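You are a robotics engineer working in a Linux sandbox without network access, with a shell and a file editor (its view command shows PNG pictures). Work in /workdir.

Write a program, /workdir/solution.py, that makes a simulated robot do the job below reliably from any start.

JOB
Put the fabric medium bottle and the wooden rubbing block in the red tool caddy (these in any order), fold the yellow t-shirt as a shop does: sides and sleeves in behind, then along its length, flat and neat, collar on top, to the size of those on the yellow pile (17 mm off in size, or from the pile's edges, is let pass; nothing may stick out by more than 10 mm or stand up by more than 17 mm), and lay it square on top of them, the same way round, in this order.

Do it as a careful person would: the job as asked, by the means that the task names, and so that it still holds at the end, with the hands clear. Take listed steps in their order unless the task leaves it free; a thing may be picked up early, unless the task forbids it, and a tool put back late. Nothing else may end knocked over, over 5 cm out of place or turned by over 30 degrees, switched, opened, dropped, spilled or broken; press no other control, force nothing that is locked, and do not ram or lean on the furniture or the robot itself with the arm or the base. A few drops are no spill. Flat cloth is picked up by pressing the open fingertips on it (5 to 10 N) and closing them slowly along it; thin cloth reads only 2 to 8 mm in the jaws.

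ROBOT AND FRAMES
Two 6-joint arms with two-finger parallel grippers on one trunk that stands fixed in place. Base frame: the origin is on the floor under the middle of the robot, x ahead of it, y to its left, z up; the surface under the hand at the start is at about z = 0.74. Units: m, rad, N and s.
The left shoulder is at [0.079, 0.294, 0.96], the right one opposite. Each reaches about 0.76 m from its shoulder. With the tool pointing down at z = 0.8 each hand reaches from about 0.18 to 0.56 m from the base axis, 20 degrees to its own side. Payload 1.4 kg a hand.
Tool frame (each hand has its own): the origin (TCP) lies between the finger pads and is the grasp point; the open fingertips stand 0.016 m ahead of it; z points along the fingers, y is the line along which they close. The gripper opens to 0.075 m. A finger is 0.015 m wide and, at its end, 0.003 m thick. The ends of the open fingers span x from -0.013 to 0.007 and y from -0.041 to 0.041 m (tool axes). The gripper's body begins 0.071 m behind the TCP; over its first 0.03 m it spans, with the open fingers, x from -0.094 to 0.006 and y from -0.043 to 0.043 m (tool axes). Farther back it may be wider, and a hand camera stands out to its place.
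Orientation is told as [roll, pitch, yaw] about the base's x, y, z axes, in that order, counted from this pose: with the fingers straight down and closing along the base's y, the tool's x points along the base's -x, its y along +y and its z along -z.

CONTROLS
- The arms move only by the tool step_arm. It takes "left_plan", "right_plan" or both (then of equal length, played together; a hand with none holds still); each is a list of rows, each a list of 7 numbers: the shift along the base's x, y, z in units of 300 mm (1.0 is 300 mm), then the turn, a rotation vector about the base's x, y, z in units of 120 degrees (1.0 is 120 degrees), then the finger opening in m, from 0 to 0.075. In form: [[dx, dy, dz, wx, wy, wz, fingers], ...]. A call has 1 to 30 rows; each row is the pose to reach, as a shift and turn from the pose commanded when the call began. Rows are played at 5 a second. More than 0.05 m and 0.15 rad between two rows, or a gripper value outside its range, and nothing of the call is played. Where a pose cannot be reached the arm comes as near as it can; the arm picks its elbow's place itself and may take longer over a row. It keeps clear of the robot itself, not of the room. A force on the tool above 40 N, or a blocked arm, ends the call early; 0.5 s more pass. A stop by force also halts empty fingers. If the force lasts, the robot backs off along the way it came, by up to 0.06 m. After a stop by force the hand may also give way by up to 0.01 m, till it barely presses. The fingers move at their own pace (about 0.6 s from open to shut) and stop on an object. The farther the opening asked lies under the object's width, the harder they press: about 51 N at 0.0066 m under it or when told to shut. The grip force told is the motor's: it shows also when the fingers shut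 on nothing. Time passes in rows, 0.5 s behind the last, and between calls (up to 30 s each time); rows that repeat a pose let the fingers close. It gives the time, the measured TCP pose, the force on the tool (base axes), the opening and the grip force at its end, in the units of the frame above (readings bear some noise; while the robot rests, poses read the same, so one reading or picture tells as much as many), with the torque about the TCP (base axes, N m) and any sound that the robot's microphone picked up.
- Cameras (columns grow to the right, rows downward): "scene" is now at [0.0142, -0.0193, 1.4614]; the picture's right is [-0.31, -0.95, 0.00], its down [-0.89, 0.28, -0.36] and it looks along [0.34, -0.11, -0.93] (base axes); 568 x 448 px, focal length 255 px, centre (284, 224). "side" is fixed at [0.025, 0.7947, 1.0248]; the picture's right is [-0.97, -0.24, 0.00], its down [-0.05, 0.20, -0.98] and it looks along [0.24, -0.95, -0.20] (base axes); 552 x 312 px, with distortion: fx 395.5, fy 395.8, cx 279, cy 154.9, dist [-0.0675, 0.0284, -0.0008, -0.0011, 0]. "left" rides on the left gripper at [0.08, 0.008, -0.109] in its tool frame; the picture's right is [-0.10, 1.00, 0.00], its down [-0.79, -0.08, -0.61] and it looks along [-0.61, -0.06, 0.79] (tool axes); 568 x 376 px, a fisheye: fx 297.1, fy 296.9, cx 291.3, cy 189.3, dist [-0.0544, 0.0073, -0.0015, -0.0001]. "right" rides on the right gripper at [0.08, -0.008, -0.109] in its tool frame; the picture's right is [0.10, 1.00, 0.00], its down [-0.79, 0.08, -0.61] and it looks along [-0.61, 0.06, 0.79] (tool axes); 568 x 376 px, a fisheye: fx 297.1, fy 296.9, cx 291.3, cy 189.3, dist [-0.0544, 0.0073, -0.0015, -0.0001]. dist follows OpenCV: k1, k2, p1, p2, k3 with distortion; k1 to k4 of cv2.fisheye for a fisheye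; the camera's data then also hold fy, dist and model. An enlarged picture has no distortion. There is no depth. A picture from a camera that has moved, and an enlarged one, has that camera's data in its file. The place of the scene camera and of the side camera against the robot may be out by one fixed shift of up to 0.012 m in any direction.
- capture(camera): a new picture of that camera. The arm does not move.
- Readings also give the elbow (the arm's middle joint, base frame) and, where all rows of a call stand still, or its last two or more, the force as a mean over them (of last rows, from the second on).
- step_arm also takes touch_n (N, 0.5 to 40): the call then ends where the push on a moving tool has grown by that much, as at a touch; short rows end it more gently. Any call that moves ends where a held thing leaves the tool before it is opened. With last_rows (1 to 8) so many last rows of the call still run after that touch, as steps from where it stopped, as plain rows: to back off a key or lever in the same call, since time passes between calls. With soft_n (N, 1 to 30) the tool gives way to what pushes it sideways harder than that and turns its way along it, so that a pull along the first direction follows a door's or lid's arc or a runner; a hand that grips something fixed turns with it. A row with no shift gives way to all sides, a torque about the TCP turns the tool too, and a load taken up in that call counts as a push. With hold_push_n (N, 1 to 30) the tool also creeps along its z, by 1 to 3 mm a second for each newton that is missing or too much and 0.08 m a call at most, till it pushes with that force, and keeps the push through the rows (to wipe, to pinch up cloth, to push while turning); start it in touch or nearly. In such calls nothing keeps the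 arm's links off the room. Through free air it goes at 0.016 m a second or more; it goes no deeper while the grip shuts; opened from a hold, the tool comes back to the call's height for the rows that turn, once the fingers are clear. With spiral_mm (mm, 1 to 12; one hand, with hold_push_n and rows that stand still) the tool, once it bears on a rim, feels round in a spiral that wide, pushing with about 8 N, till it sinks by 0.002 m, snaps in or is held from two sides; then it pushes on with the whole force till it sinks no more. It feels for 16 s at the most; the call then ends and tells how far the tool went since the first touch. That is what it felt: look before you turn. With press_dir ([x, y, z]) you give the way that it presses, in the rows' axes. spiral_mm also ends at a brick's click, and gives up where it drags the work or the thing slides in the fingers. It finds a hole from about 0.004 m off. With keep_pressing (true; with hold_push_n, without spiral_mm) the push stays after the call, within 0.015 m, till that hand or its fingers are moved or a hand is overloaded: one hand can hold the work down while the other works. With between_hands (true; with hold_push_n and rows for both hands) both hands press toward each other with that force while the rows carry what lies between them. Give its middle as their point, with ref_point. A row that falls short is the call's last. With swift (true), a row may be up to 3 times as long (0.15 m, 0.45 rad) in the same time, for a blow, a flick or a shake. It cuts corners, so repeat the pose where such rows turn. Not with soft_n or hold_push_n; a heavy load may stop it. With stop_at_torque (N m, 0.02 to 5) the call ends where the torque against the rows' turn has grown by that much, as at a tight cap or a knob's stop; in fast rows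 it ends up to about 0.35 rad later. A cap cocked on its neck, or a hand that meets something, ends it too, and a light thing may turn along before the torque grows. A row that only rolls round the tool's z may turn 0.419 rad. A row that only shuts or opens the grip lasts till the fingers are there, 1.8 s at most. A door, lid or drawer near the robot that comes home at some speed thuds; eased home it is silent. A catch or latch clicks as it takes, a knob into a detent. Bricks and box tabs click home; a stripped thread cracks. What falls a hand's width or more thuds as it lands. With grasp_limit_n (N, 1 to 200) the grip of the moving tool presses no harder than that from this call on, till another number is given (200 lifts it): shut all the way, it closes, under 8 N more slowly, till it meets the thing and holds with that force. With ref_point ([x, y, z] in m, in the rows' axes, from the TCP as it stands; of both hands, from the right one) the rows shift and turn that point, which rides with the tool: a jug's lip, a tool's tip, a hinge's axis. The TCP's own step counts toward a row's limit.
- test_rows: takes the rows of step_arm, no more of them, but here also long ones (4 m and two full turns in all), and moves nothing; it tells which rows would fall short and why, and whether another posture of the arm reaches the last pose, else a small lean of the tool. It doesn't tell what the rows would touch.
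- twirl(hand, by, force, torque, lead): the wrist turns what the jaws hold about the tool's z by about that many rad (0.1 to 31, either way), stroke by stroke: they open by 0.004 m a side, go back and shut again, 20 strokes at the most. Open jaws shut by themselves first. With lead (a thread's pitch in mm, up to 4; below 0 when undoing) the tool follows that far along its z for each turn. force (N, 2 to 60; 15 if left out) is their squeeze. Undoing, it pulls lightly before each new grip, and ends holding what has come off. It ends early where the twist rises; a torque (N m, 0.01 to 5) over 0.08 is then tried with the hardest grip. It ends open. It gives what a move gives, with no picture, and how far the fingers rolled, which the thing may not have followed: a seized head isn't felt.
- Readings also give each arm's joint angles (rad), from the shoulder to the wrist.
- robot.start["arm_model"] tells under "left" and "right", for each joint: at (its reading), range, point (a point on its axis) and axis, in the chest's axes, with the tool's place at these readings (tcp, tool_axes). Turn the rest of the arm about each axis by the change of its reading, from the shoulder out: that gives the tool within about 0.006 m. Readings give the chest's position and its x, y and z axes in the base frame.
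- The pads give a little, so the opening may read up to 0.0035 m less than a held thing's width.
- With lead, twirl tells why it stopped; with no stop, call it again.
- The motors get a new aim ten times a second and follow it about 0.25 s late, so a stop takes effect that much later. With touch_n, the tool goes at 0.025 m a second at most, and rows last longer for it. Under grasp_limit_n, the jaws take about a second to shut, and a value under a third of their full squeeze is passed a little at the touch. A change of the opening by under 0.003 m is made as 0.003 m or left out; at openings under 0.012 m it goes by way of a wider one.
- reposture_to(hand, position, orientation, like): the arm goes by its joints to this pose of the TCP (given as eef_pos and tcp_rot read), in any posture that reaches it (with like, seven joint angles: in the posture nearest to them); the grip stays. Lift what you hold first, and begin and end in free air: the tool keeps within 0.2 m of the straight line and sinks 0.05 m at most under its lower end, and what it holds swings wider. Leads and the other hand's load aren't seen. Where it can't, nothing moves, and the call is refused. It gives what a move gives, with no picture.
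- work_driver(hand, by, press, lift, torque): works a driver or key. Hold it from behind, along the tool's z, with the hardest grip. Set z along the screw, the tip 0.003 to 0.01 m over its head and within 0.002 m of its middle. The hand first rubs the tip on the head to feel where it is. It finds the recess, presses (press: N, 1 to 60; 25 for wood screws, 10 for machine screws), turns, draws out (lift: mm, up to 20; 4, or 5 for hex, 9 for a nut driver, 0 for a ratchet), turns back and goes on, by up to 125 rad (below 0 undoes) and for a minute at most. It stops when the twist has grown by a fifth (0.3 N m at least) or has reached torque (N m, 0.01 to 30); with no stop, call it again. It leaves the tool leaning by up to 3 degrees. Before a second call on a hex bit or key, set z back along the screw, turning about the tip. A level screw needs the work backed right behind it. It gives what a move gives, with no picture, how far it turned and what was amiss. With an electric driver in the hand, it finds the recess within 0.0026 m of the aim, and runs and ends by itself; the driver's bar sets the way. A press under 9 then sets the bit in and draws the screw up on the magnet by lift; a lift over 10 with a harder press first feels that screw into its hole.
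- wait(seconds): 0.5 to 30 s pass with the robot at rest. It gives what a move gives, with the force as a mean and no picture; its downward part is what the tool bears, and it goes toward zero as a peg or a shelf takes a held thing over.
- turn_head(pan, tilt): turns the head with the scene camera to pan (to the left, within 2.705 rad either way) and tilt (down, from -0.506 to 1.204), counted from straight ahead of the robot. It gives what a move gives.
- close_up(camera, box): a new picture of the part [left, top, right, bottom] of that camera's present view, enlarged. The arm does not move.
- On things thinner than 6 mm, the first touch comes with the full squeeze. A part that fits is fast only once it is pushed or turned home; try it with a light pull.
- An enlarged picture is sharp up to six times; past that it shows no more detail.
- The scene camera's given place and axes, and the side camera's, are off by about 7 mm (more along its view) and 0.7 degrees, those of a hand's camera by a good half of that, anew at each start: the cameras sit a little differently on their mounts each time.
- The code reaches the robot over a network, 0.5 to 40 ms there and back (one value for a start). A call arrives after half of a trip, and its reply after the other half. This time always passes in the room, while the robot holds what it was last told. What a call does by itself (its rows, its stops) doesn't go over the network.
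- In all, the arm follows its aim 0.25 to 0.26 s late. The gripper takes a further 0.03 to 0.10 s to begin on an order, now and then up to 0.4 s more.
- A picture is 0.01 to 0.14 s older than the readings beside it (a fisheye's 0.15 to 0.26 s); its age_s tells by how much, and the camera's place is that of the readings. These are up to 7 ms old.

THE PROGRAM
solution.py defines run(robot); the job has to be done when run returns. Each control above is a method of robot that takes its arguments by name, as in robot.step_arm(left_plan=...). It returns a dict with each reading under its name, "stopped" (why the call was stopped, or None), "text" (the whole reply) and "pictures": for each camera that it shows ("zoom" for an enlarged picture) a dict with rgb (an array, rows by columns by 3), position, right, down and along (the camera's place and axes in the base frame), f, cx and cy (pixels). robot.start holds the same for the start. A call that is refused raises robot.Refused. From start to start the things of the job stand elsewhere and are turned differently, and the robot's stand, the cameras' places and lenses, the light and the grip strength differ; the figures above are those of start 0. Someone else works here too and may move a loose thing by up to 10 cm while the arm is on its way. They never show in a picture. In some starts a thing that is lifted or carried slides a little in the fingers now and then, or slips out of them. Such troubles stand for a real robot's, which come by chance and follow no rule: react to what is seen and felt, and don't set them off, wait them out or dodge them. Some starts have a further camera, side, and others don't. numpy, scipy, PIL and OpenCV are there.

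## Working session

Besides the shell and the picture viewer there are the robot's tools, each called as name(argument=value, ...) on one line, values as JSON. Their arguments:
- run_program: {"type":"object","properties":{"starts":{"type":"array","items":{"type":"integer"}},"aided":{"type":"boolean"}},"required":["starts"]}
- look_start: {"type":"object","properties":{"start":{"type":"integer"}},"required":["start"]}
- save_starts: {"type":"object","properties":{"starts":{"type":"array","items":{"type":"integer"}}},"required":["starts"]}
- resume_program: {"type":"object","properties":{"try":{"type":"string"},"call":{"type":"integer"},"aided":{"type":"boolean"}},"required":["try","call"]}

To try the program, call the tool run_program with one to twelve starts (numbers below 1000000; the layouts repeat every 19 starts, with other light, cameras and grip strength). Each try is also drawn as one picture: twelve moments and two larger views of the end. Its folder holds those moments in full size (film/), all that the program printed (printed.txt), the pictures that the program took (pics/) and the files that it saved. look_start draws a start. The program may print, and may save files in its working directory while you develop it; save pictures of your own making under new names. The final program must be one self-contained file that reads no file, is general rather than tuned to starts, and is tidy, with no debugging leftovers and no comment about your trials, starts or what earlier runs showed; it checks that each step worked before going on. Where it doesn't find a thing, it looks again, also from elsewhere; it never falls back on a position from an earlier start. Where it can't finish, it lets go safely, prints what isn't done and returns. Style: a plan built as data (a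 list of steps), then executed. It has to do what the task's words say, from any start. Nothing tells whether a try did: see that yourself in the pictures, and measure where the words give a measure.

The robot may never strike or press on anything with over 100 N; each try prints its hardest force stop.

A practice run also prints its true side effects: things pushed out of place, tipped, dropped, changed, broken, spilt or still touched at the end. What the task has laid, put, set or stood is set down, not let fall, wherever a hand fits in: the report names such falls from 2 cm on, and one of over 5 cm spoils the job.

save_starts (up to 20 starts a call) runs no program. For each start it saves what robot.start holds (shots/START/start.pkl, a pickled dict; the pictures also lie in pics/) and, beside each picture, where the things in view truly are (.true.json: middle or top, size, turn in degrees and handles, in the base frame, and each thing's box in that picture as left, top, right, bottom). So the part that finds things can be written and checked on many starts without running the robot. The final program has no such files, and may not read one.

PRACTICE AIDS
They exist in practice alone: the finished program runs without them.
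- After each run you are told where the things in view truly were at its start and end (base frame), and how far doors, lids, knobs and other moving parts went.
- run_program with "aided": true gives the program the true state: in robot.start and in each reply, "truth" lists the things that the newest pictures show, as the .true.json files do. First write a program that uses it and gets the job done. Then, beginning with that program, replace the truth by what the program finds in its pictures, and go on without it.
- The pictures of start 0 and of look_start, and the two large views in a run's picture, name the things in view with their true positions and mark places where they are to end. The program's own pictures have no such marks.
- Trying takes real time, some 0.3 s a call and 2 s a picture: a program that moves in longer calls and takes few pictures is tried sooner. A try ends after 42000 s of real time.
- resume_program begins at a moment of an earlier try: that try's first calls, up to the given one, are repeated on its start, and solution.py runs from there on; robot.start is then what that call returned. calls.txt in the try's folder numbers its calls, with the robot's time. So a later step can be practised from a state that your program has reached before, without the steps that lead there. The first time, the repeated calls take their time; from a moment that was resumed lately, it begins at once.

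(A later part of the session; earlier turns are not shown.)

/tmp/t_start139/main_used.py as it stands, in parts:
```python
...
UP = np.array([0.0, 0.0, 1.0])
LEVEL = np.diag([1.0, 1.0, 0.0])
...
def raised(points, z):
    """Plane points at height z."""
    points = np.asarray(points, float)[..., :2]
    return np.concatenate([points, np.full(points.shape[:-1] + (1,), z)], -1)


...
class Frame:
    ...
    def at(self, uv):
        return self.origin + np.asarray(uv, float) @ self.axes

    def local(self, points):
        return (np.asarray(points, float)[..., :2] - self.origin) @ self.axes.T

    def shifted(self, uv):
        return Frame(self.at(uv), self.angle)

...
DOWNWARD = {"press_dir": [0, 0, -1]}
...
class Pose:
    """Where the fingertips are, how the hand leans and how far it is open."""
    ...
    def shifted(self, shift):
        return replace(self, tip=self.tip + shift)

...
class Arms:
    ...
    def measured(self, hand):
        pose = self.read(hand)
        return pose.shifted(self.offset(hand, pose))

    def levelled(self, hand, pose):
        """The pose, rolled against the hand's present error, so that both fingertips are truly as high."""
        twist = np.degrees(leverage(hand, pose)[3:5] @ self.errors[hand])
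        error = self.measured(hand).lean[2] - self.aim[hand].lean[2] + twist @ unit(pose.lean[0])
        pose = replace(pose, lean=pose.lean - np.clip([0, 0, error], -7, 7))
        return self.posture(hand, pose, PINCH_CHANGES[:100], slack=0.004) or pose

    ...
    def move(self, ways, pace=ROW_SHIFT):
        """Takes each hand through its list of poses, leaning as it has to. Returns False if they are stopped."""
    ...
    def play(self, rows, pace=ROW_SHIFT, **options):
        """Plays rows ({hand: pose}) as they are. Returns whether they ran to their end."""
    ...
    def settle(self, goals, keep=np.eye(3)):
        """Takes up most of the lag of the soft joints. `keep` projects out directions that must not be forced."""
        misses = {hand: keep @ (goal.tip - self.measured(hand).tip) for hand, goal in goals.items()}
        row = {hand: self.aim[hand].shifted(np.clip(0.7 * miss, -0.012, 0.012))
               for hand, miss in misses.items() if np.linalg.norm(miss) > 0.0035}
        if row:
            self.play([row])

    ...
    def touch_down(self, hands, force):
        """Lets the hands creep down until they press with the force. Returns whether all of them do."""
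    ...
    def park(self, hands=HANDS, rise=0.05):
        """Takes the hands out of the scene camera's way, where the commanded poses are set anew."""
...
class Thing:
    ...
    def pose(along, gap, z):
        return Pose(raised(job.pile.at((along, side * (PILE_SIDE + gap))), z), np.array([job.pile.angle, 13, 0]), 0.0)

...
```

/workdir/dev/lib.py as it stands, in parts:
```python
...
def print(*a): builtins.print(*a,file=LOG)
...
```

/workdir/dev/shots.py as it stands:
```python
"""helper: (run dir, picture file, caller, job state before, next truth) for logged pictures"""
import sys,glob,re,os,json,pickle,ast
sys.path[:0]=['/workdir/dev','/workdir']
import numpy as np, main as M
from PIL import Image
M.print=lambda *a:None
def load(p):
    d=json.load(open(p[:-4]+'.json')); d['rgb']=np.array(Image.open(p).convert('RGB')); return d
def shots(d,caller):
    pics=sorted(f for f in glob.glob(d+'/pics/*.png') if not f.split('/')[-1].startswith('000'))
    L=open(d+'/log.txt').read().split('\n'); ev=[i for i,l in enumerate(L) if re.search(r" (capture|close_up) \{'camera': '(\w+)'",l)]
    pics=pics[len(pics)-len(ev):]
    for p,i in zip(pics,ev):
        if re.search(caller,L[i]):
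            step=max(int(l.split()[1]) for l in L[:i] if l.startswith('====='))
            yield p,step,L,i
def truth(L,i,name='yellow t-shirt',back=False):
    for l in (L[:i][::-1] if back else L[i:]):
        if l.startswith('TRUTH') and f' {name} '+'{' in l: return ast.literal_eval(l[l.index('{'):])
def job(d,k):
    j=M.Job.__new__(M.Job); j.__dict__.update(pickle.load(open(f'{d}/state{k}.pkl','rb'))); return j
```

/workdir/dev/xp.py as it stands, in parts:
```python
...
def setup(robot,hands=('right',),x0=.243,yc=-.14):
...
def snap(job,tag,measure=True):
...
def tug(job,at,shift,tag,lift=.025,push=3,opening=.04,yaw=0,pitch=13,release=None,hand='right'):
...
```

```bash
cd /workdir; cat src/a_head.py; cat dev/xp.py
```

```text
"""Put the bottle and the block in the caddy, fold the t-shirt and lay it on the pile.

The shirt lies face up, so each fold is made by pinching its line at both ends, lifting it until
the part to be hidden hangs free, and laying the line down over that part. The last fold needs
both hands over the pile, so the pile is drawn in for it and slid back to its place afterwards.

Points are in the base frame, in metres; angles are in degrees.
"""
import copy
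import itertools
from dataclasses import dataclass, replace

import cv2
import numpy as np
from scipy import ndimage
from scipy.spatial import cKDTree
from scipy.spatial.transform import Rotation

HANDS = ("left", "right")
SIDES = {"left": 1, "right": -1}
UP = np.array([0.0, 0.0, 1.0])
LEVEL = np.diag([1.0, 1.0, 0.0])
CORNERS = np.array([(0.5, 0.5), (0.5, -0.5), (-0.5, -0.5), (-0.5, 0.5)])

TABLE_Z = 0.74
CLOTH_Z = 0.743
PILE_Z = 0.78
TABLE_AREA = (0.15, 0.90, -0.85, 0.45)


class Trouble(Exception):
    """A step did not work and cannot be put right."""


# ---------------------------------------------------------------- geometry

def unit(angle):
    return np.array([np.cos(np.radians(angle)), np.sin(np.radians(angle))])


def heading(vector):
    return float(np.degrees(np.arctan2(vector[1], vector[0])))


def raised(points, z):
    """Plane points at height z."""
    points = np.asarray(points, float)[..., :2]
    return np.concatenate([points, np.full(points.shape[:-1] + (1,), z)], -1)


def box_round(points, margin):
    """(least x, greatest x, least y, greatest y) round some points."""
    points = np.atleast_2d(points)[:, :2]
    low, high = points.min(0) - margin, points.max(0) + margin
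    return low[0], high[0], low[1], high[1]


def grid_over(box, cell):
    return np.stack(np.meshgrid(np.arange(box[0], box[1], cell), np.arange(box[2], box[3], cell), indexing="ij"), -1)


def normed(vectors):
    return vectors / (np.linalg.norm(vectors, axis=-1, keepdims=True) + 1e-12)


def trace(corners, z, step=0.002):
    """An outline along some corners, with the cloth on its left: rows of x, y, z and the way into the cloth."""
    corners = np.asarray(corners)
    points = np.vstack([np.linspace(a, b, 1 + int(np.linalg.norm(b - a) / step), endpoint=False)
                        for a, b in zip(corners, corners[1:])])
    return np.hstack([raised(points, z), normed(np.gradient(points, axis=0))[:, ::-1] * [-1, 1]])


@dataclass(frozen=True)
class Frame:
    """A place on the table with a direction: u runs along it, v to the left of it."""
    origin: np.ndarray
    angle: float

    @property
    def axes(self):
        return np.array([unit(self.angle), unit(self.angle + 90)])

    def at(self, uv):
        return self.origin + np.asarray(uv, float) @ self.axes

    def local(self, points):
        return (np.asarray(points, float)[..., :2] - self.origin) @ self.axes.T

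    def shifted(self, uv):
        return Frame(self.at(uv), self.angle)

    def towards(self, other, part):
        return Frame(self.origin + part * (other.origin - self.origin), self.angle + part * (other.angle - self.angle))

    def outside(self, size, points):
        """How far some points lie outside a rectangle round the origin; below zero if they are inside it."""
        beyond = abs(self.local(points)) - np.divide(size, 2)
        return np.linalg.norm(np.maximum(beyond, 0), axis=-1) + np.minimum(beyond.max(-1), 0)

    def place(self, outline):
        """An outline given in this frame, in the base frame."""
        return np.column_stack([self.at(outline[:, :2]), outline[:, 2], outline[:, 3:] @ self.axes])


def rectangle(points):
    """The least rectangle round some points: its frame (u along the longer side), length and width."""
    centre, size, angle = cv2.minAreaRect((points * 1000).astype(np.float32))
    if size[0] < size[1]:
        size, angle = size[::-1], angle + 90
    return Frame(np.array(centre) / 1000, (angle + 90) % 180 - 90), size[0] / 1000, size[1] / 1000

"""experiments on a laid shirt"""
import sys; sys.path.insert(0,'/workdir/dev')
from harness import *
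from main import *
from builtins import print
import cv2
from PIL import Image
SHOTS=[]
def setup(robot,hands=('right',),x0=.243,yc=-.14):
    spy=Spy(robot); job=M.Job(spy); spy.job=job; arms=job.arms
    err,o,a=pickle.load(open(f'/workdir/dev/xp_{START}.pkl','rb')); job.scene_error=err; job.table_edge=x0-.045
    job.look_round(); job.set_pile(Frame(o,a),PILE_Z+PACKET_THICKNESS)
    job.caddy=Frame(np.array([x0+.155,yc+.385]),0.); job.avoid('caddy',job.caddy.at(CORNERS*CADDY_SIZE),.78)
    job.avoid('bottle',job.caddy.at(CORNERS*.04+(-.05,.018)),.844)
    view=pile_view(job); pts=cloth_patches(view,box_round(o,.19),[.79],.02)[0]
    inside=cKDTree(pts[::7]); out=[]
    for z,inner in((.788,False),(.806,True)):
        e=chart(view,box_round(pts,.02),z); c=inside.query_ball_point(e[:,:2],.01,return_length=True); out.append(e[(c>0)&((c>36)==inner)])
    job.top_edges=np.vstack(out)
    for hand in hands:
        s=SIDES[hand]
        job.home_in({hand:Pose(raised(job.pile.at((0.03,s*.07)),.875),np.array([0,13,0]),.045)},job.top_edges); job.sight(hand,job.top_edges)
        log('errors',hand,arms.offset(hand,arms.aim[hand])); arms.park([hand])
    return job
def flat(job,view,rgb,tag,z=.795,c=.0007):
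    grid=job.pile.at(grid_over((-.147,.147,-.14,.14),c)); im=np.dstack([view.laid(rgb[...,k],grid,z) for k in range(3)]).astype(np.uint8)
    cv2.rectangle(im,(int((.14-.0945)/c),int((.147-.1145)/c)),(int((.14+.0945)/c),int((.147+.1145)/c)),(255,255,255),1)
    im=np.ascontiguousarray(im[::-1,::-1]); cv2.putText(im,tag,(4,16),0,.5,(255,255,255),1); return im
def keep(im):
    SHOTS.append(im); L=SHOTS+[im*0]*(-len(SHOTS)%4)
    Image.fromarray(np.vstack([np.hstack(L[k:k+4]) for k in range(0,len(L),4)])).save('xp.png')
def snap(job,tag,measure=True):
    box=box_round(job.pile.origin,.17); corners=[(x,y,z) for x in box[:2] for y in box[2:] for z in(.74,.84)]
    px=np.clip(job.overview.project(corners),0,job.overview.light.shape[::-1]).astype(int)
    pic=job.robot.close_up(camera='scene',box=[*px.min(0).tolist(),*px.max(0).tolist()])['pictures']['zoom']; view=job.scene_view(pic)
    keep(flat(job,view,np.asarray(pic['rgb']),tag))
    if not measure: return
    u,v=job.pile.local(cloth_patches(view,box,[.79],.02)[0]).T*1000; T=job.robot.T; t=T.get('yellow t-shirt')
    s=f'{tag}: u {u.min():.0f} {u.max():.0f} v {v.min():.0f} {v.max():.0f}'
    if t: s+=f" top {t['top_z']} mid {t['centre']} neck {t['neck'][:2]} hem {[c[:2] for c in t['own_corners'][:2]]} pile {T.get('pile',{}).get('centre')}"
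    print(s); log(s)
def sidepic(job,tag):
    spy=job.robot
    if 'sv' not in spy.__dict__: spy.sv=View(spy.capture(camera='side')['pictures']['side'])
    x,y=job.pile.origin; px=spy.sv.project(np.array([(x-.16,y+.1,.73),(x+.16,y+.1,.73),(x-.16,y-.1,.88),(x+.16,y-.1,.88)]))
    rgb=np.asarray(spy.close_up(camera='side',box=[*px.min(0).astype(int).tolist(),*px.max(0).astype(int).tolist()])['pictures']['zoom']['rgb'])
    s=400/rgb.shape[1]; rgb=cv2.resize(rgb,None,fx=s,fy=s,interpolation=cv2.INTER_AREA)[:420,:400]; im=np.zeros_like(SHOTS[0]); im[:rgb.shape[0],:rgb.shape[1]]=rgb; cv2.putText(im,tag,(4,410),0,.5,(255,255,255),1); keep(im)
def pat(job,side,depth,places,tag,top=None,height=.005,peek=True):
    arms=job.arms
    pose=lambda along,gap,z:Pose(raised(job.pile.at((along,side*(PILE_SIDE+gap))),z),np.array([job.pile.angle,13,0]),0.0)
    if top is None: top=PILE_Z+np.clip(feel_for_table(job,pose(places[0],.036,TABLE_Z+.01))-TABLE_Z,-.008,.008)
    else: arms.move({'right':[pose(places[0],.036,.86),pose(places[0],.036,.8)]})
    for along in places:
        way=[pose(along,.036,top-.002),pose(along,.014,top-.001),pose(along,0,top+height),pose(along,-depth,top+height)]
        arms.play([{'right':way[0]}],pace=.02); arms.settle({'right':way[0]})
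        lag=(arms.measured('right').tip-arms.aim['right'].tip)*UP
        arms.play([{'right':p.shifted(-lag)} for p in way[1:]],pace=.01); arms.settle({'right':way[-1]})
        if peek and along==places[0]: snap(job,tag+' in',False)
        arms.play([{'right':pose(along,.036,top+height).shifted(-lag)}],pace=.02)
    arms.park(['right'],rise=.08); snap(job,tag); return top
def tug(job,at,shift,tag,lift=.025,push=3,opening=.04,yaw=0,pitch=13,release=None,hand='right'):
    arms=job.arms; out=raised(normed(np.array(shift)@job.pile.axes),0.); pose=Pose(raised(job.pile.at(at),.805),np.array([job.pile.angle+yaw,pitch,0]),opening)
    arms.move({hand:[pose.shifted(.06*UP),pose.shifted(.025*UP)]}); arms.settle({hand:pose},keep=LEVEL)
    arms.play([{hand:replace(arms.levelled(hand,pose),tip=raised(arms.aim[hand].tip,.812))}])
    arms.touch_down([hand],push); z=arms.measured(hand).tip[2]
    arms.grip([hand],0.,hold_push_n=push,**DOWNWARD); print(tag,'touch z %.3f w %.4f'%(z,arms.width(hand))); snap(job,tag+' pinched',False)
    a=replace(arms.aim[hand],tip=arms.measured(hand).tip); s=raised(np.array(shift)@job.pile.axes,0.)
    arms.play([{hand:a.shifted(lift*UP)},{hand:a.shifted(lift*UP+s)}],pace=.015); snap(job,tag+' up',False)
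    arms.play([{hand:a.shifted(.012*UP+s)}],pace=.015)
    b=arms.aim[hand]
    arms.play([{hand:Pose(b.tip+o*out+u*UP,b.lean,w)} for o,u,w in release or RELEASE],pace=.016)
    arms.park([hand],rise=.05); snap(job,tag)
```

```bash
cd /workdir; sed -n 284,395p src/f_fold.py; cat src/g_run.py
```

```text
    return (job.arms.posture(hand, pose, PINCH_CHANGES[:500], rolls=(-4, 4), slack=0.012) or pose).lean[:2]


def pinch_across(job, u, outline, least, skew, slant=0.0):
    """Pinches the folded shirt near both its sides. Returns where in its frame each hand holds it."""
    points = {hand: job.shirt.at((u + side * slant, side * PINCH_ASIDE)) for hand, side in SIDES.items()}
    pinch(job, {hand: (point, *pressing_lean(job, hand, point)) for hand, point in points.items()},
          outline, least, raised(job.shirt.axes[0], 0.0), skew)
    return {hand: job.shirt.local(job.arms.measured(hand).tip) for hand in HANDS}


def fold_length(job):
    """Lifts the middle of the shirt and lays the collar half over the hem half, whose end is left curled under."""
    width, outline = measure_strip(job)
    print("width", width, job.shirt, job.marks)  # DEV
    held = pinch_across(job, -FOLD_FROM_COLLAR, outline, FOUR_PLIES, skew=0.0015, slant=FOLD_SLANT)
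    print("held", held)  # DEV
    fold = job.shirt.shifted((-FOLD_FROM_COLLAR, 0))
    nearest = max(NEAREST_FOLD, job.table_edge + 0.02) - fold.origin[0]
    farthest = min(FARTHEST_FOLD - fold.origin[0], FOLD_ADVANCE)
    way = [(0.0, 0.03)] + [(farthest + u, height) for u, height in RISING] + [(nearest + u, height) for u, height in TUCKING]
    carry_cloth(job, {hand: [held_pose(hand, fold.at((u, held[hand][1] + 0.002 * side)), CLOTH_Z + height) for u, height in way]
                      for hand, side in SIDES.items()}, 0.03)
    job.hook("top")  # DEV
    job.shirt = job.shirt.shifted((nearest - RIDGE, 0))
    let_go(job, HANDS, -fold.axes[0])
    job.hook("folded")  # DEV


# ---------------------------------------------------------------- sliding

PILE_SPOTS, PILE_PRESS = [(0, 0), (-0.03, 0.015), (-0.05, 0.03)], 12
PACKET_SPOT, PACKET_PRESS = np.array([0.074, 0.05]), 5
# How far the left fingertips keep from the bottle's cap, so that the camera of the leaning hand passes the bottle.
CAMERA_SWEEP = 0.19
WORKING_ANGLE, WORKING_GAP, WORKING_RANGE = 2.0, 0.02, (-0.15, -0.098)
# How far from its place a thing that has been slid may lie: along it, across it and in degrees.
PILE_SLACK, PACKET_SLACK = np.array([(0.014, 0.014, 6), (0.015, 0.03, 11)])


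def misplacement(frame, goal, slack=PILE_SLACK):
    """How many times the slack a frame lies from its goal."""
    return np.max(np.abs([*goal.local(frame.origin), frame.angle - goal.angle]) / slack)


def press_along(job, rows, force):
    """From just over the first row ({hand: pose}), presses on what lies there and slides it through the others."""
    arms = job.arms
    if arms.touch_down(rows[0], force):
        offsets = {hand: arms.measured(hand).tip - start.tip for hand, start in rows[0].items()}
        twists = {hand: arms.aim[hand].lean - start.lean for hand, start in rows[0].items()}
        for row in rows[1:] + rows[-1:] * 2:
            misses = {hand: LEVEL @ (end.tip + offsets[hand] - arms.measured(hand).tip) for hand, end in row.items()}
            if max(map(np.linalg.norm, misses.values())) > 0.004:
                arms.play([{hand: Pose(arms.aim[hand].tip + misses[hand], end.lean + twists[hand], end.opening)
                            for hand, end in row.items()}], pace=0.02, hold_push_n=force, **DOWNWARD)
    eased = {hand: replace(arms.aim[hand], tip=raised(arms.measured(hand).tip, arms.aim[hand].tip[2])) for hand in rows[0]}
    arms.play([eased, {hand: pose.shifted(0.04 * UP) for hand, pose in eased.items()}], pace=0.015)


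def slide(job, rows, force):
    """Sets the fingertips on what lies at the first row, slides it through the others and takes the hands away."""
    arms = job.arms
    arms.move({hand: [start.shifted(0.08 * UP), start.shifted(0.035 * UP)] for hand, start in rows[0].items()})
    arms.play([{hand: arms.levelled(hand, start).shifted(0.015 * UP) for hand, start in rows[0].items()}])
    press_along(job, rows, force)
    arms.park(list(rows[0]))


def working_place(job):
    """Where the pile is put for the shirt to be laid on it: within reach of both hands, a hand's room from the caddy."""
    y = np.clip(job.arms.obstacles["caddy"][0][1] - FOLDED_WIDTH / 2 - 0.11, *WORKING_RANGE)
    return Frame(np.array([max(0.357, job.table_edge + 0.06), y]), WORKING_ANGLE)


def behind_fold(job):
    """The place for the pile in line with the folded shirt."""
    return job.shirt.shifted((-job.packet_length - WORKING_GAP - FOLDED_LENGTH / 2, 0))


def packet_rows(job, goal):
    """Both hands' poses on the folded shirt as its fold goes to a frame. They lean all along as they have to there."""
    fold = job.shirt.shifted((-job.packet_length, 0))
    leans = {hand: np.append(pressing_lean(job, hand, goal.at(PACKET_SPOT * (1, side))), 0) for hand, side in SIDES.items()}
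    room = job.arms.obstacles[BOTTLE.name][0][1] - CAMERA_SWEEP - fold.at(PACKET_SPOT)[1]
    rows = []
    for part in np.linspace(0, 1, 2 + int(np.linalg.norm(goal.origin - fold.origin) / 0.045)):
        frame, spot = fold.towards(goal, part).shifted((0, np.clip(room, -0.014, 0.0))), PACKET_SPOT + (0, 0.002 * (part > 0))
        rows.append(job.arms.leaning({hand: Pose(raised(frame.at(spot * (1, side)), CLOTH_Z + 0.008), leans[hand], 0.02)
                                      for hand, side in SIDES.items()}))
    return rows


def push_shirt_out(job):
    """Slides the folded shirt outward with both hands, to make room for the pile between it and the robot."""
    place = working_place(job)
    goal = place.shifted((FOLDED_LENGTH / 2 + WORKING_GAP, 0))
    measure_packet(job)
    for tolerance in (1.0, 1.5, 2.5):
        slide(job, packet_rows(job, goal), PACKET_PRESS)
        job.shirt = goal.shifted((job.packet_length, 0))
        measure_packet(job)
        job.hook("pushed")  # DEV
        if misplacement(behind_fold(job), place, PACKET_SLACK) < tolerance:
            return
    raise Trouble("the shirt does not slide")


def pile_rows(job, frames):
    """The right hand's poses on one spot of the pile as it goes through some frames, with the fingertips side by side."""
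    for spot, yaw, pitch in itertools.product(PILE_SPOTS, (0, -10, 10, -20, 20), sorted(range(-20, 42, 4), key=abs)):
        poses = [Pose(raised(frame.at(spot), PILE_Z + 0.003), np.array([frame.angle + yaw, pitch, 0]), 0.075) for frame in frames]

# ---------------------------------------------------------------- the plan

def let_go_safely(job):
    """Lowers whatever the hands hold until it is borne, opens them and takes them clear."""
    arms = job.arms
    shut = [hand for hand in HANDS if arms.aim[hand].opening == 0]
    if shut:
        arms.lower(shut, CLOTH_Z + 0.015, 8)
        arms.grip(shut, 0.06)
    arms.park()


PLAN = [
    ("look over the table", survey),
    ("put the bottle in the caddy", put_in_caddy, BOTTLE),
    ("put the block in the caddy", put_in_caddy, BLOCK),
    ("take the shirt by the hem", take_hem),
    ("take the shirt by the shoulder", take_shoulder),
    ("fold the sides and sleeves in behind", fold_sides),
    ("fold the shirt along its length", fold_length),
    ("slide the shirt outward", push_shirt_out),
    ("draw the pile within reach of both hands", fetch_pile),
    ("lay the shirt on the pile", lay_on_pile),
    ("square the shirt with the pile", square_sides),
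    ("slide the pile back to its place", return_pile),
]
TIDYING_UP = [("let go safely", let_go_safely), PLAN[-1]]


def carry_out(job, steps):
    """Does steps in order until one fails. Returns the names of those that are not done."""
    for number, (name, action, *arguments) in enumerate(steps):
        try:
            action(job, *arguments)
        except Exception as trouble:
            print(f"Could not {name}: {trouble}.")
            return [step[0] for step in steps[number:]]
    return []


def run(robot):
    job = Job(robot)
    undone = carry_out(job, PLAN)
    if undone and not carry_out(job, TIDYING_UP):
        undone = undone[:-1]
    print(f"Not done: {'; '.join(undone)}." if undone else "Done.")
```

```bash
cd /workdir/dev; python3 un.py 044 134 138 139 140 141 143; ls /workdir/runs | tail -12
```

```text
134 pile [ 0.35 -0.09] -4 u -128 101 v -104 94 print [-16.  -5.] 4 pats [291, 321, 349, 350]
043_start126
043_start131
044_start134
044_start138
044_start139
044_start140
044_start141
044_start143
045_start139
046_start134
047_start139
048_start139
```

```bash
cd /workdir/dev; cat un.py; cat un3.py; ls ../runs/044_start139 | head -20; tail -3 ../runs/044_start139/calls.txt
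```

```text
"""un.py RUN starts : measure the shirt on the pile from an unaided run's pictures"""
from shots import *
from main import *
from builtins import print
import cv2
run,starts=sys.argv[1:3]; rows=[]
def fitw(im,w=440,h=420):
    s=min(w/im.shape[1],h/im.shape[0]); im=cv2.resize(im,None,fx=s,fy=s,interpolation=cv2.INTER_AREA); o=np.zeros((h,w,3),np.uint8); o[:im.shape[0],:im.shape[1]]=im; return o
for s in starts.split(','):
    d=f'/workdir/runs/{run}_start{s}'; P=sorted(f for f in glob.glob(d+'/pics/*.png') if '/000_' not in f)
    P=[p for p in P if 'side' not in p]
    num=lambda p:int(os.path.basename(p)[:3]); kind=lambda p:os.path.basename(p)[4:-4]
    v0=View(load(P[0])); g=guess_shirt(v0); err=fit_outline(View(load(P[1])),g,SHIRT_OUTLINE,tilt=.02)[1]
    V=lambda p:(lambda v:v.moved(err,v.position))(View(load(p)))
    last=max(i for i,p in enumerate(P) if kind(p) in('left','right')); a=max(i for i in range(last) if kind(P[i])=='zoom')
    b=max(i for i in range(last+1,len(P)) if num(P[i])==num(P[i-1])+1)
    va=V(P[a]); ov=min(find_prints(va,(.2,.5,-.3,.05),PILE_Z),key=lambda o:o.origin[0]); pile=fit_outline(va,ov.shifted(-PRINT_ON_PILE),PILE_OUTLINE)[0]
    vb=V(P[b]); rgb=load(P[b])['rgb']; c=.0007
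    grid=pile.at(grid_over((-.147,.147,-.14,.14),c)); im=np.dstack([vb.laid(rgb[...,k],grid,.795) for k in range(3)]).astype(np.uint8)
    for x,y,col in((.1145,.0945,(255,255,255)),(.1315,.1115,(255,0,0)),(.0975,.0775,(0,0,255))):
        cv2.rectangle(im,(int((.14-y)/c),int((.147-x)/c)),(int((.14+y)/c),int((.147+x)/c)),col,1)
    im=np.ascontiguousarray(im[::-1,::-1]); cv2.putText(im,s,(4,16),0,.6,(255,255,255),2)
    u,v=pile.local(cloth_patches(vb,box_round(pile.origin,.19),[.79],.02)[0]).T*1000
    o=next(find_prints(vb,box_round(pile.origin,.19),.808)); 
    print(s,'pile',pile.origin.round(3),round(pile.angle),'u',round(u.min()),round(u.max()),'v',round(v.min()),round(v.max()),'print',((pile.local(o.origin)-PRINT_ON_PILE)*1000).round(),round(o.angle-pile.angle),'pats',[num(p) for p in P[last+7:b+1]])
    rows.append(np.hstack([fitw(im,400),fitw(load(P[-1])['rgb'],520)]))
rows+=[rows[0]*0]*(len(rows)%2)
Image.fromarray(np.vstack([np.hstack(rows[k:k+2]) for k in range(0,len(rows),2)])).save('/workdir/dev/t.png')
"""un3.py RUN starts : strip (top half, mirrored hem half) against the final top view, both in the frame of the marks"""
from shots import *
from main import *
import main as M
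from builtins import print
import cv2, types
M.print=lambda *a:None
run,starts=sys.argv[1:3]; cells=[]
for s in starts.split(','):
    d=f'/workdir/runs/{run}_start{s}'; P=sorted(f for f in glob.glob(d+'/pics/*.png') if '/000_' not in f)
    P=[p for p in P if 'side' not in p]
    num=lambda p:int(os.path.basename(p)[:3]); kind=lambda p:os.path.basename(p)[4:-4]
    v0=View(load(P[0])); g=guess_shirt(v0); err=fit_outline(View(load(P[1])),g,SHIRT_OUTLINE,tilt=.02)[1]
    V=lambda p:(lambda v:v.moved(err,v.position))(View(load(p)))
    k=next(i for i in range(8,len(P)-2) if [kind(p) for p in P[i:i+3]]==['zoom','left','right'] and num(P[i+2])==num(P[i+1])+1)
    last=max(i for i,p in enumerate(P) if kind(p) in('left','right'))
    b=max(i for i in range(last+1,len(P)) if num(P[i])==num(P[i-1])+1)
    vs=V(P[k]); pts=cloth_patches(vs,(.2,.9,-.3,.05),[CLOTH_Z+.0044],.045)[0]
    fr=rectangle(pts)[0]; job=types.SimpleNamespace(shirt=fr.shifted((.225,0)),look=lambda box:vs)
    w,_=measure_strip(job); u,v=job.shirt.local(pts).T
    st=np.arange(-.43,-.03,.04); L=[v[abs(u-x)<.002].max() for x in st]; R=[v[abs(u-x)<.002].min() for x in st]
    print(s,'marks',(job.marks*1000).round().ravel(),'\n  L',(np.array(L)*1000).round(),'\n  R',(np.array(R)*1000).round(),'\n  W',((np.array(L)-R)*1000).round())
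    vb=V(P[b]); box=(.2,.52,-.3,.08); o=next(find_prints(vb,box,.806)); nk=find_neck(vb,Frame(o.origin,0).shifted(-PRINT_FROM_COLLAR),.802)
    f=frame_through(job.marks,np.array([nk,o.origin])); c=.0006; rgb=load(P[b])['rgb']
    grid=f.at(grid_over((-.25,.02,-.13,.13),c)); im=np.dstack([vb.laid(rgb[...,j],grid,.80) for j in range(3)]).astype(np.uint8)
    for x in np.arange(-.2,-.03,.01):
        for e in (v[abs(u-x)<.002].max(),v[abs(u-x)<.002].min()): cv2.circle(im,(int((e+.13)/c),int((x+.25)/c)),2,(255,0,0),-1)
    im=np.ascontiguousarray(im[::-1,::-1]); cv2.putText(im,s,(4,16),0,.6,(255,255,255),2); cells.append(im)
Image.fromarray(np.vstack([np.hstack(cells[k:k+3]) for k in range(0,len(cells),3)])).save('/workdir/dev/t.png')
calls.txt
film
film.png
pics
printed.txt
solution.py
342 394.6 s step_arm
343 395.3 s reposture_to
344 395.3 s close_up
```

```bash
cd /workdir/dev; for s in 134 138 139 140 141 143; do python3 un.py 044 $s; done 2>&1 | tail -8; python3 un3.py 044 134 138 139 140 141 143 2>&1 | tail
```

```text
134 pile [ 0.35 -0.09] -4 u -128 101 v -104 94 print [-16.  -5.] 4 pats [291, 321, 349, 350]
138 pile [ 0.356 -0.102] 0 u -118 108 v -95 98 print [-6. -3.] 6 pats [243, 244]
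139 pile [ 0.353 -0.093] -1 u -123 107 v -109 93 print [-11.   4.] 5 pats [281, 305, 332, 333]
140 pile [ 0.356 -0.075] -3 u -123 117 v -92 99 print [ 6. -4.] 5 pats [255, 280, 281]
141 pile [ 0.349 -0.121] 3 u -119 101 v -105 93 print [-16.  -6.] 3 pats [266, 293, 320, 321]
143 pile [ 0.356 -0.088] 0 u -117 112 v -108 97 print [ -3. -18.] 2 pats [252, 303, 332, 333]
134 marks [  -0.    3. -163.   13.] 
  L [84. 86. 84. 83. 84. 83. 82. 83. 85. 87.] 
  R [-82. -83. -83. -83. -84. -84. -85. -84. -84. -85.] 
  W [167. 169. 167. 166. 167. 167. 168. 167. 169. 173.]
```

```bash
cd /workdir/dev; python3 un3.py 044 134,138,139,140,141,143 2>&1 | grep -v '^  [LR]'
```

```text
134 marks [  -0.    3. -163.   13.] 
  W [167. 169. 167. 166. 167. 167. 168. 167. 169. 173.]
138 marks [  -0.   -3. -164.   11.] 
  W [156. 158. 160. 163. 165. 167. 168. 168. 169. 173.]
139 marks [  -0.    4. -163.   21.] 
  W [161. 166. 170. 170. 172. 172. 171. 171. 170. 173.]
140 marks [   0.    1. -165.   15.] 
  W [168. 169. 170. 170. 169. 169. 169. 169. 168. 167.]
141 marks [  -0.    2. -166.   13.] 
  W [165. 171. 172. 174. 176. 177. 175. 176. 177. 176.]
143 marks [   1.  -22. -167.    5.] 
  W [169. 172. 173. 172. 172. 170. 166. 166. 169. 169.]
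```

View /workdir/dev/t.png

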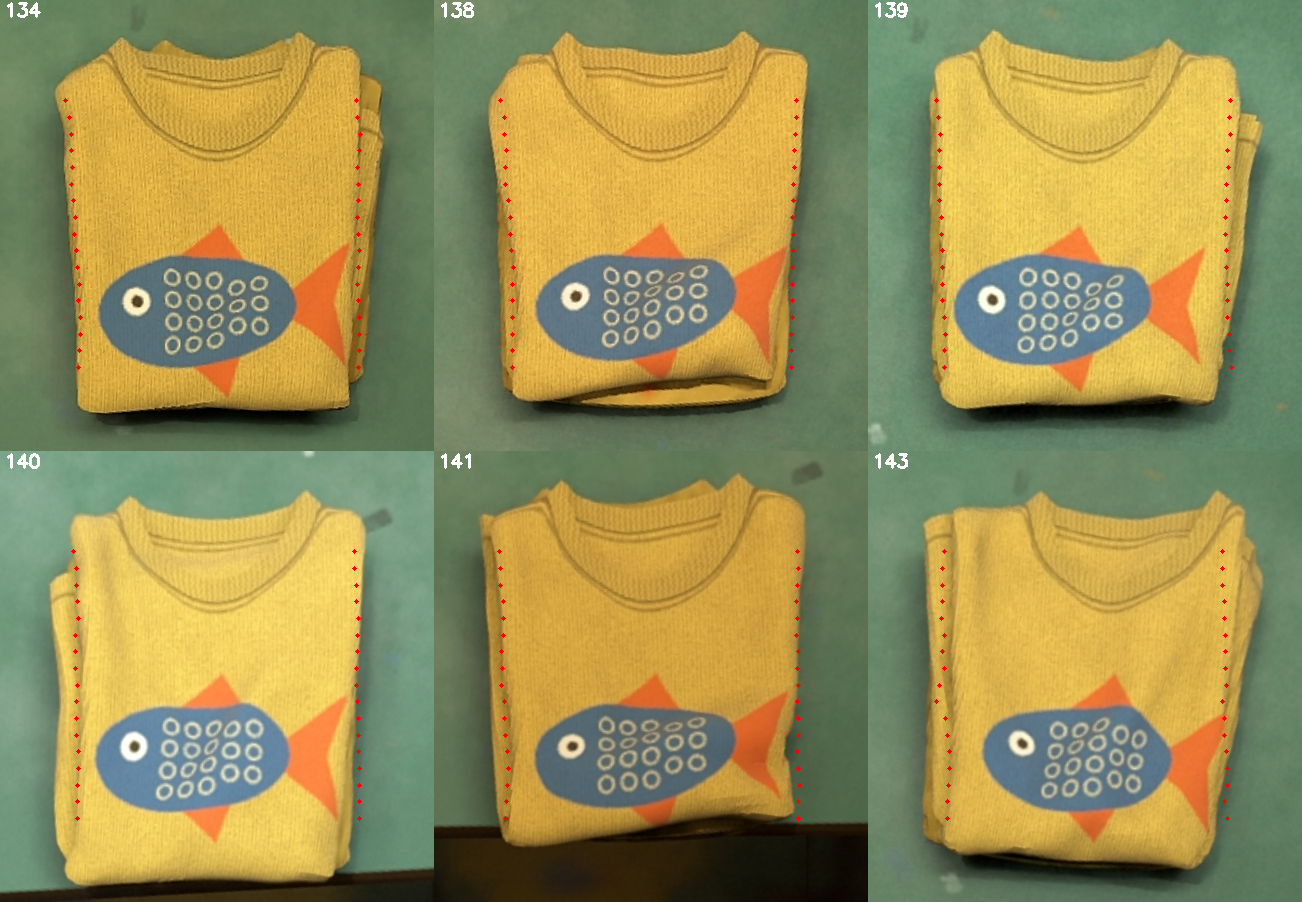

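```bash
cd /workdir; cat src/d_arms.py
```

```text
# ---------------------------------------------------------------- arms

SHOULDERS = {"left": np.array([0.06, 0.3, 0.96]), "right": np.array([0.06, -0.3, 0.96])}
OTHER = {"left": "right", "right": "left"}
UPPER_ARM, FOREARM, CRANK = 0.264, np.hypot(0.245, 0.06), np.arctan2(0.06, 0.245)
JOINT_LOWS = np.array([-1.536, 0.035, -1.536, 0.035, -2.059]) + 0.05
JOINT_HIGHS = np.array([2.059, 3.054, 1.536, 3.107, 2.059]) - 0.05
LEAST_SLACK = 0.022
FINGERS_DOWN = np.diag([-1.0, 1.0, -1.0])
TCP_TO_TIP = np.array([-0.003, 0.0, 0.016])
# What sticks out of a hand, in tool axes from the fingertips: the wrist, the camera, the racks and
# the heels of the fingers; and the room that each, and last the wrist's motor, needs from things.
HAND_PARTS = np.array([(-0.041, 0, -0.1823), (0.083, 0, -0.125), (-0.04, 0.08, -0.10), (-0.04, -0.08, -0.10),
                       (-0.091, 0.043, -0.087), (-0.091, -0.043, -0.087)])
PART_ROOM = np.array([0.05, 0.028, 0.02, 0.02, 0.008, 0.008, 0.046])
WRIST_MOTOR = 0.06
# The room that the upper arm, the forearm and the hand's parts need from the other arm.
ARM_ROOM = np.array([0.085] * 4 + [0.065] + [0.075] * 5 + [0.05] + [0.075, 0.025, 0.02, 0.02, 0.012, 0.012, 0.02])
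ARM_MARGINS = (0.024, 0.034, 0.045, 0.008)
# Boxes as (least corner, greatest corner).
TABLE = (-1, -2, 0), (2, 2, TABLE_Z + 0.008)
PLATFORM = (-1, -0.46, 0), (0.178, 0.46, 0.842)
ROW_SHIFT, ROW_TURN = 0.043, 0.14
# How far an arm may lie from its readings, as a shift and an angle for each joint, and how much of that is play.
ARM_ERRORS = np.array([0.012, 0.01, 0.008, *np.radians([0.7, 0.4, 0.9, 3.0, 2.0, 1.5])])
ARM_PLAY = np.array([0.0015, 0.0015, 0.001, *np.radians([0.1, 0.1, 0.1, 0.5, 0.45, 0.4])])
DOWNWARD = {"press_dir": [0, 0, -1]}


def lean_changes(most_yaw, most_roll):
    """Changes of (yaw, pitch, roll), the least disturbing first."""
    changes = np.stack(np.meshgrid(np.arange(-most_yaw, most_yaw + 1, 6), np.arange(-60, 61, 2),
                                   np.arange(-most_roll, most_roll + 1, 3)), -1).reshape(-1, 3)
    return changes[np.argsort(np.square(changes * [1.5, 1, 1]).sum(1), kind="stable")]


ANY_CHANGES, PINCH_CHANGES = lean_changes(12, 63), lean_changes(48, 0)


def attitude(lean):
    """Tool axes for (yaw, pitch, roll). Pitch swings the fingertips ahead, roll swings them to the left."""
    yaw, pitch, roll = np.moveaxis(np.asarray(lean, float), -1, 0)
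    return Rotation.from_euler("ZXY", np.stack([yaw, roll, -pitch], -1), degrees=True).as_matrix() @ FINGERS_DOWN


@dataclass(frozen=True)
class Pose:
    """Where the fingertips are, how the hand leans and how far it is open."""
    tip: np.ndarray
    lean: np.ndarray
    opening: float

    @property
    def tcp(self):
        return self.tip - attitude(self.lean) @ TCP_TO_TIP

    def shifted(self, shift):
        return replace(self, tip=self.tip + shift)

    def opened(self, opening):
        return replace(self, opening=opening)

    def towards(self, other, part):
        return Pose(self.tip + part * (other.tip - self.tip),
                    np.add(self.lean, part * np.subtract(other.lean, self.lean)), other.opening)

    def row_to(self, other):
        turn = Rotation.from_matrix(attitude(other.lean) @ attitude(self.lean).T).as_rotvec()
        return [*(other.tcp - self.tcp) / 0.3, *turn / np.radians(120), other.opening]


PARKED = {"left": Pose(np.array([0.38, 0.42, 1.12]), (15, 60, 0), 0.045),
          "right": Pose(np.array([0.42, -0.42, 1.28]), (-15, 80, 0), 0.045)}


def arm_shape(hand, tip, axes):
    """For each set of tool axes: points along the arm, and how much more it could stretch (0 past a joint's end)."""
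    parts = tip + HAND_PARTS @ axes.transpose(0, 2, 1)
    wrist = parts[:, 0] - SHOULDERS[hand]
    azimuth = np.arctan2(wrist[:, 1], wrist[:, 0])
    turned = Rotation.from_euler("z", -azimuth[:, None]).as_matrix() @ axes @ FINGERS_DOWN
    pitch = np.arctan2(turned[:, 0, 2], turned[:, 2, 2])
    # Places in the arm's plane are complex numbers: up + outward * 1j.
    far = wrist[:, 2] + 1j * (np.hypot(wrist[:, 0], wrist[:, 1]) - 0.02) + 0.074 * np.exp(1j * pitch)
    bend = np.arccos(np.clip((abs(far) ** 2 - UPPER_ARM ** 2 - FOREARM ** 2) / (2 * UPPER_ARM * FOREARM), -1, 1))
    shoulder = np.angle(far) - np.angle(UPPER_ARM + FOREARM * np.exp(1j * bend))
    joints = np.stack([shoulder, bend + CRANK, pitch + np.pi - shoulder - bend - CRANK,
                       np.arccos(np.clip(turned[:, 1, 2], -1, 1)), np.arctan2(turned[:, 1, 0], turned[:, 1, 1])], 1)
    chain = np.hstack([np.outer(np.exp(1j * shoulder), np.linspace(0.05, UPPER_ARM, 5)),
                       far[:, None] - np.outer(np.exp(1j * (shoulder + bend + CRANK)), np.linspace(0.245, 0, 6)),
                       (far - (0.074 - 1j * WRIST_MOTOR) * np.exp(1j * pitch))[:, None]])
    outward, azimuth = chain.imag + 0.02, azimuth[:, None]
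    links = SHOULDERS[hand] + np.stack([outward * np.cos(azimuth), outward * np.sin(azimuth), chain.real], -1)
    within = ((joints > JOINT_LOWS) & (joints < JOINT_HIGHS)).all(1)
    return np.concatenate([links[:, :-1], parts, links[:, -1:]], 1), (UPPER_ARM + FOREARM - abs(far)) * within


def leverage(hand, pose):
    """How the fingertips shift and turn with a shift of the whole arm and with an error in each of its six joints."""
    axes, shoulder = attitude([pose.lean]), SHOULDERS[hand]
    elbow, forearm, wrist = arm_shape(hand, pose.tip, axes)[0][0, [4, 10, 11]]
    across = normed(np.cross(UP, wrist - shoulder))
    joints = np.array([UP, across, across, across, normed(np.cross(across, wrist - forearm)), axes[0, :, 2]])
    levers = pose.tip - np.array([shoulder, shoulder, elbow, forearm, wrist, wrist])
    return np.hstack([np.eye(6, 3), np.hstack([np.cross(joints, levers), joints]).T])


def spaced(at, ends, pace):
    """Evenly spaced rows ({hand: pose}) from one row to another."""
    need = 0.0
    for hand, end in ends.items():
        yaw, pitch, roll = np.radians(np.abs(np.subtract(end.lean, at[hand].lean)))
        need = max(need, np.linalg.norm(end.tip - at[hand].tip) / pace, np.hypot(yaw + pitch, roll) / ROW_TURN)
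    count = max(1, int(np.ceil(need - 1e-6)))
    return [{hand: at[hand].towards(end, k / count) for hand, end in ends.items()} for k in range(1, count + 1)]


def filled(start, rows, pace):
    """Some rows with as many more between them as a pace needs."""
    return [row for at, ends in zip([start] + rows, rows) for row in spaced(at, ends, pace)]


class Arms:
    """Moves the hands. Places are as the scene camera sees them; `errors` are what the arms' readings miss of that."""

    def __init__(self, robot):
        self.robot = robot
        self.reading = robot.start
        self.obstacles = {"table": TABLE, "platform": PLATFORM}
        self.errors = {hand: np.zeros(9) for hand in HANDS}
        self.doubts = {hand: np.diag(ARM_ERRORS) ** 2 for hand in HANDS}
        self.aim = {hand: self.measured(hand) for hand in HANDS}

    def width(self, hand):
        return self.reading[hand + "_width"]

    def offset(self, hand, pose):
        """How far the fingertips truly lie from where they are read, in some pose."""
        return leverage(hand, pose)[:3] @ self.errors[hand]

    def as_read(self, hand, pose):
        return pose.shifted(-self.offset(hand, pose))

    def read(self, hand):
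        turn = Rotation.from_euler("xyz", self.reading[hand + "_tcp_rot"])
        yaw, roll, pitch = turn.as_euler("ZXY", degrees=True)
        tip = self.reading[hand + "_eef_pos"] + turn.apply(FINGERS_DOWN @ TCP_TO_TIP)
        return Pose(tip, np.array([yaw, -pitch, roll]), min(self.width(hand), 0.075))

    def measured(self, hand):
        pose = self.read(hand)
        return pose.shifted(self.offset(hand, pose))

    def levelled(self, hand, pose):
        """The pose, rolled against the hand's present error, so that both fingertips are truly as high."""
        twist = np.degrees(leverage(hand, pose)[3:5] @ self.errors[hand])
        error = self.measured(hand).lean[2] - self.aim[hand].lean[2] + twist @ unit(pose.lean[0])
        pose = replace(pose, lean=pose.lean - np.clip([0, 0, error], -7, 7))
        return self.posture(hand, pose, PINCH_CHANGES[:100], slack=0.004) or pose

    def set_errors(self, hand, errors):
        self.aim[hand] = self.aim[hand].shifted(leverage(hand, self.aim[hand])[:3] @ (errors - self.errors[hand]))
        self.errors[hand] = errors

    def correct(self, hand, shift):
        """Notes that the whole arm lies so much farther on than was thought."""
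        self.set_errors(hand, self.errors[hand] + np.pad(shift, (0, 6)))

    def calibrate(self, hand, view, outline):
        """Weighs what a hand's camera shows of an outline against what is known of the arm (a Kalman step).

        Returns the view from where the camera truly is, as far as that is known.
        """
        pose = self.read(hand)
        levers, doubt = leverage(hand, pose), self.doubts[hand] + np.diag(ARM_PLAY) ** 2
        expected, spread = levers @ self.errors[hand], levers @ doubt @ levers.T
        view, tip = view.moved(expected, pose.tip), pose.tip + expected[:3]
        fit = register(view, outline, tip, spread, noise=5.0)
        if fit.matched < 160 or np.linalg.norm(fit.motion[:3]) > 0.04:
            return view
        gain = doubt @ levers.T
        self.set_errors(hand, self.errors[hand] + gain @ np.linalg.solve(spread, fit.motion))
        self.doubts[hand] = doubt - gain @ np.linalg.solve(np.eye(6) + fit.knowledge @ spread, fit.knowledge) @ gain.T
        return view.moved(fit.motion, tip)

    def allows(self, hand, tip, leans, other=None, margin=0.005, slack=LEAST_SLACK):
        """For each lean, whether the hand can be at tip with it, clear of things and of the other hand's pose."""
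        leans = np.atleast_2d(leans)
        offset = self.offset(hand, Pose(tip, leans[0], 0.0))
        points, spare = arm_shape(hand, tip - offset, attitude(leans))
        free = spare > slack
        parts = points[:, -len(PART_ROOM):]
        for low, high in [PLATFORM, *(np.subtract(box, offset) for box in self.obstacles.values())]:
            free &= (np.linalg.norm(parts - np.clip(parts, low, high), axis=2) > PART_ROOM).all(1)
        if other is not None:
            others = arm_shape(OTHER[hand], self.as_read(OTHER[hand], other).tip, attitude([other.lean]))[0][0]
            gaps = np.linalg.norm(points[free][:, :, None] - others, axis=3) - ARM_ROOM - ARM_ROOM[:, None]
            free[free] = (gaps > margin).all((1, 2))
        return free

    def posture(self, hand, pose, changes=ANY_CHANGES, rolls=(0,), **limits):
        """The pose, leaning as little otherwise as the arm needs to take it with any of some rolls; None if no lean will do."""
        for some in np.split(changes, [1, 100, 500, 1500, 3000, 6000]):
            if len(some):
                free = np.all([self.allows(hand, pose.tip, pose.lean + some + (0, 0, roll), **limits) for roll in rolls], 0)
                if free.any():
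                    return replace(pose, lean=pose.lean + some[free.argmax()])
        return None

    def move(self, ways, pace=ROW_SHIFT):
        """Takes each hand through its list of poses, leaning as it has to. Returns False if they are stopped."""
        wanted = filled(self.aim, [dict(zip(ways, leg)) for leg in zip(*ways.values())], pace)
        for margin in ARM_MARGINS:
            rows = [self.leaning(row, margin) for row in wanted]
            samples = [rows[k] for k in np.linspace(0, len(rows) - 1, min(len(rows), 30)).round().astype(int)]
            if "fall short" in self.robot.test_rows(**self._plans(samples))["text"]:
                continue
            if self.play(rows) or self.reading["stopped"]:
                return self.reading["stopped"] is None
            gaps = [sum(np.linalg.norm(row[hand].tip - self.aim[hand].tip) for hand in row) for row in wanted]
            wanted = wanted[np.argmin(gaps):]
        raise Trouble("an arm finds no clear way")

    def leaning(self, row, margin=ARM_MARGINS[0]):
        """The row, with leans that the arms can take. Where both hands move, the left one makes room for the right one."""
        row = dict(row)
        for hand in sorted(row, reverse=True):
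            other = None if hand == "right" and "left" in row else {**self.aim, **row}[OTHER[hand]]
            for room, slack in ((margin, LEAST_SLACK), (margin / 2, LEAST_SLACK), (0.0, 0.015), (-0.01, 0.008)):
                pose = self.posture(hand, row[hand], other=other, margin=room, slack=slack)
                if pose:
                    row[hand] = pose
                    break
        return row

    def _plans(self, rows):
        starts = {hand: self.as_read(hand, self.aim[hand]) for hand in rows[0]}
        return {hand + "_plan": [start.row_to(self.as_read(hand, row[hand])) for row in rows] for hand, start in starts.items()}

    def play(self, rows, pace=ROW_SHIFT, **options):
        """Plays rows ({hand: pose}) as they are. Returns whether they ran to their end."""
        rows = filled(self.aim, rows, pace)
        for part in np.array_split(np.array(rows), -(-len(rows) // 30)):
            self.reading = self.robot.step_arm(**self._plans(part), **options)
            ended = self.reading["stopped"] is None and "out of reach" not in self.reading["text"]
            for hand, pose in part[-1].items():
                self.aim[hand] = pose if ended else self.measured(hand).opened(pose.opening)
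                if "hold_push_n" in options:
                    sink = self.measured(hand).tip[2] - 0.006 - self.aim[hand].tip[2]
                    self.aim[hand] = self.aim[hand].shifted(sink * UP)
            if not ended:
                return False
        return True

    def settle(self, goals, keep=np.eye(3)):
        """Takes up most of the lag of the soft joints. `keep` projects out directions that must not be forced."""
        misses = {hand: keep @ (goal.tip - self.measured(hand).tip) for hand, goal in goals.items()}
        row = {hand: self.aim[hand].shifted(np.clip(0.7 * miss, -0.012, 0.012))
               for hand, miss in misses.items() if np.linalg.norm(miss) > 0.0035}
        if row:
            self.play([row])

    def grip(self, hands, opening, **options):
        return self.play([{hand: self.aim[hand].opened(opening) for hand in hands}], **options)

    def lower(self, hands, z, force, near=0.018):
        """Lowers the hands toward a height until they are borne.

        The joints' friction reads as force too, so a stop counts only near that height or once they get no farther.
        """
        for _ in range(6):
            before = np.array([self.measured(hand).tip[2] for hand in hands])
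            ended = self.play([{hand: replace(self.aim[hand], tip=raised(self.aim[hand].tip, z)) for hand in hands}],
                              pace=0.008, touch_n=force)
            heights = np.array([self.measured(hand).tip[2] for hand in hands])
            if ended or heights.min() < z + near or (before - heights).min() < 0.003:
                return

    def touch_down(self, hands, force):
        """Lets the hands creep down until they press with the force. Returns whether all of them do."""
        for _ in range(9):
            heights = {hand: self.measured(hand).tip[2] for hand in hands}
            self.play([{hand: self.aim[hand] for hand in hands}] * 3, hold_push_n=force, **DOWNWARD)
            hands = [hand for hand, z in heights.items()
                     if self.reading[hand + "_wrist_force"][2] < force + 8 * (z - self.measured(hand).tip[2] > 0.0015)]
            if not hands:
                break
        return not hands

    def park(self, hands=HANDS, rise=0.05):
        """Takes the hands out of the scene camera's way, where the commanded poses are set anew."""
        self.move({hand: [self.aim[hand].shifted(rise * UP), PARKED[hand]] for hand in hands})
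        for hand in hands:
            turn = Rotation.from_matrix(attitude(self.aim[hand].lean) @ FINGERS_DOWN)
            self.reading = self.robot.reposture_to(
                hand=hand, position=self.as_read(hand, self.aim[hand]).tcp.tolist(),
                orientation=turn.as_euler("xyz").tolist(), like=list(self.reading[hand + "_joint angles"]))
```

```bash
cd /workdir; cat >> dev/xp.py <<'EOF'
def wipe(job,at,shift,tag,push=2,opening=0.,yaw=0,pitch=13,hand='right',hold=False,rise=0.):
    arms=job.arms; pose=Pose(raised(job.pile.at(at),.805),np.array([job.pile.angle+yaw,pitch,0]),opening)
    arms.move({hand:[pose.shifted(.06*UP),pose.shifted(.025*UP)]}); arms.settle({hand:pose},keep=LEVEL)
    arms.play([{hand:replace(arms.levelled(hand,pose),tip=raised(arms.aim[hand].tip,.815))}])
    arms.touch_down([hand],push); a0=arms.measured(hand).tip; s=raised(np.array(shift)@job.pile.axes,0.)
    for _ in range(3):
        miss=LEVEL@(a0+s-arms.measured(hand).tip)
        if np.linalg.norm(miss)<.004: break
        arms.play([{hand:arms.aim[hand].shifted(miss)}],pace=.008,hold_push_n=push,**DOWNWARD)
    a1=arms.measured(hand).tip; print(tag,'from',job.pile.local(a0).round(3),a0[2].round(3),'to',job.pile.local(a1).round(3),a1[2].round(3),np.round(arms.reading[hand+'_wrist_force'],1))
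    e=replace(arms.aim[hand],tip=raised(a1,arms.aim[hand].tip[2])); arms.play([{hand:e},{hand:e.shifted(.04*UP)}],pace=.015)
    arms.park([hand],rise=.02); snap(job,tag)
EOF
cat > solution.py <<'EOF'
import sys; sys.path.insert(0,'/workdir/dev')
from xp import *
def run(robot):
    job=setup(robot); snap(job,'laid')
    wipe(job,(.035,-.06),(0,-.018),'a r2')
    wipe(job,(.035,.05),(0,.018),'b l2')
    wipe(job,(.035,-.055),(0,-.018),'c r1 open',push=1,opening=.03,yaw=60)
    tug(job,(.01,-.045),(0,0.001),'d',lift=.001,opening=.03,release=[(0,0,.045),(0,.03,.045)])
EOF
```

```text
(no output)
```

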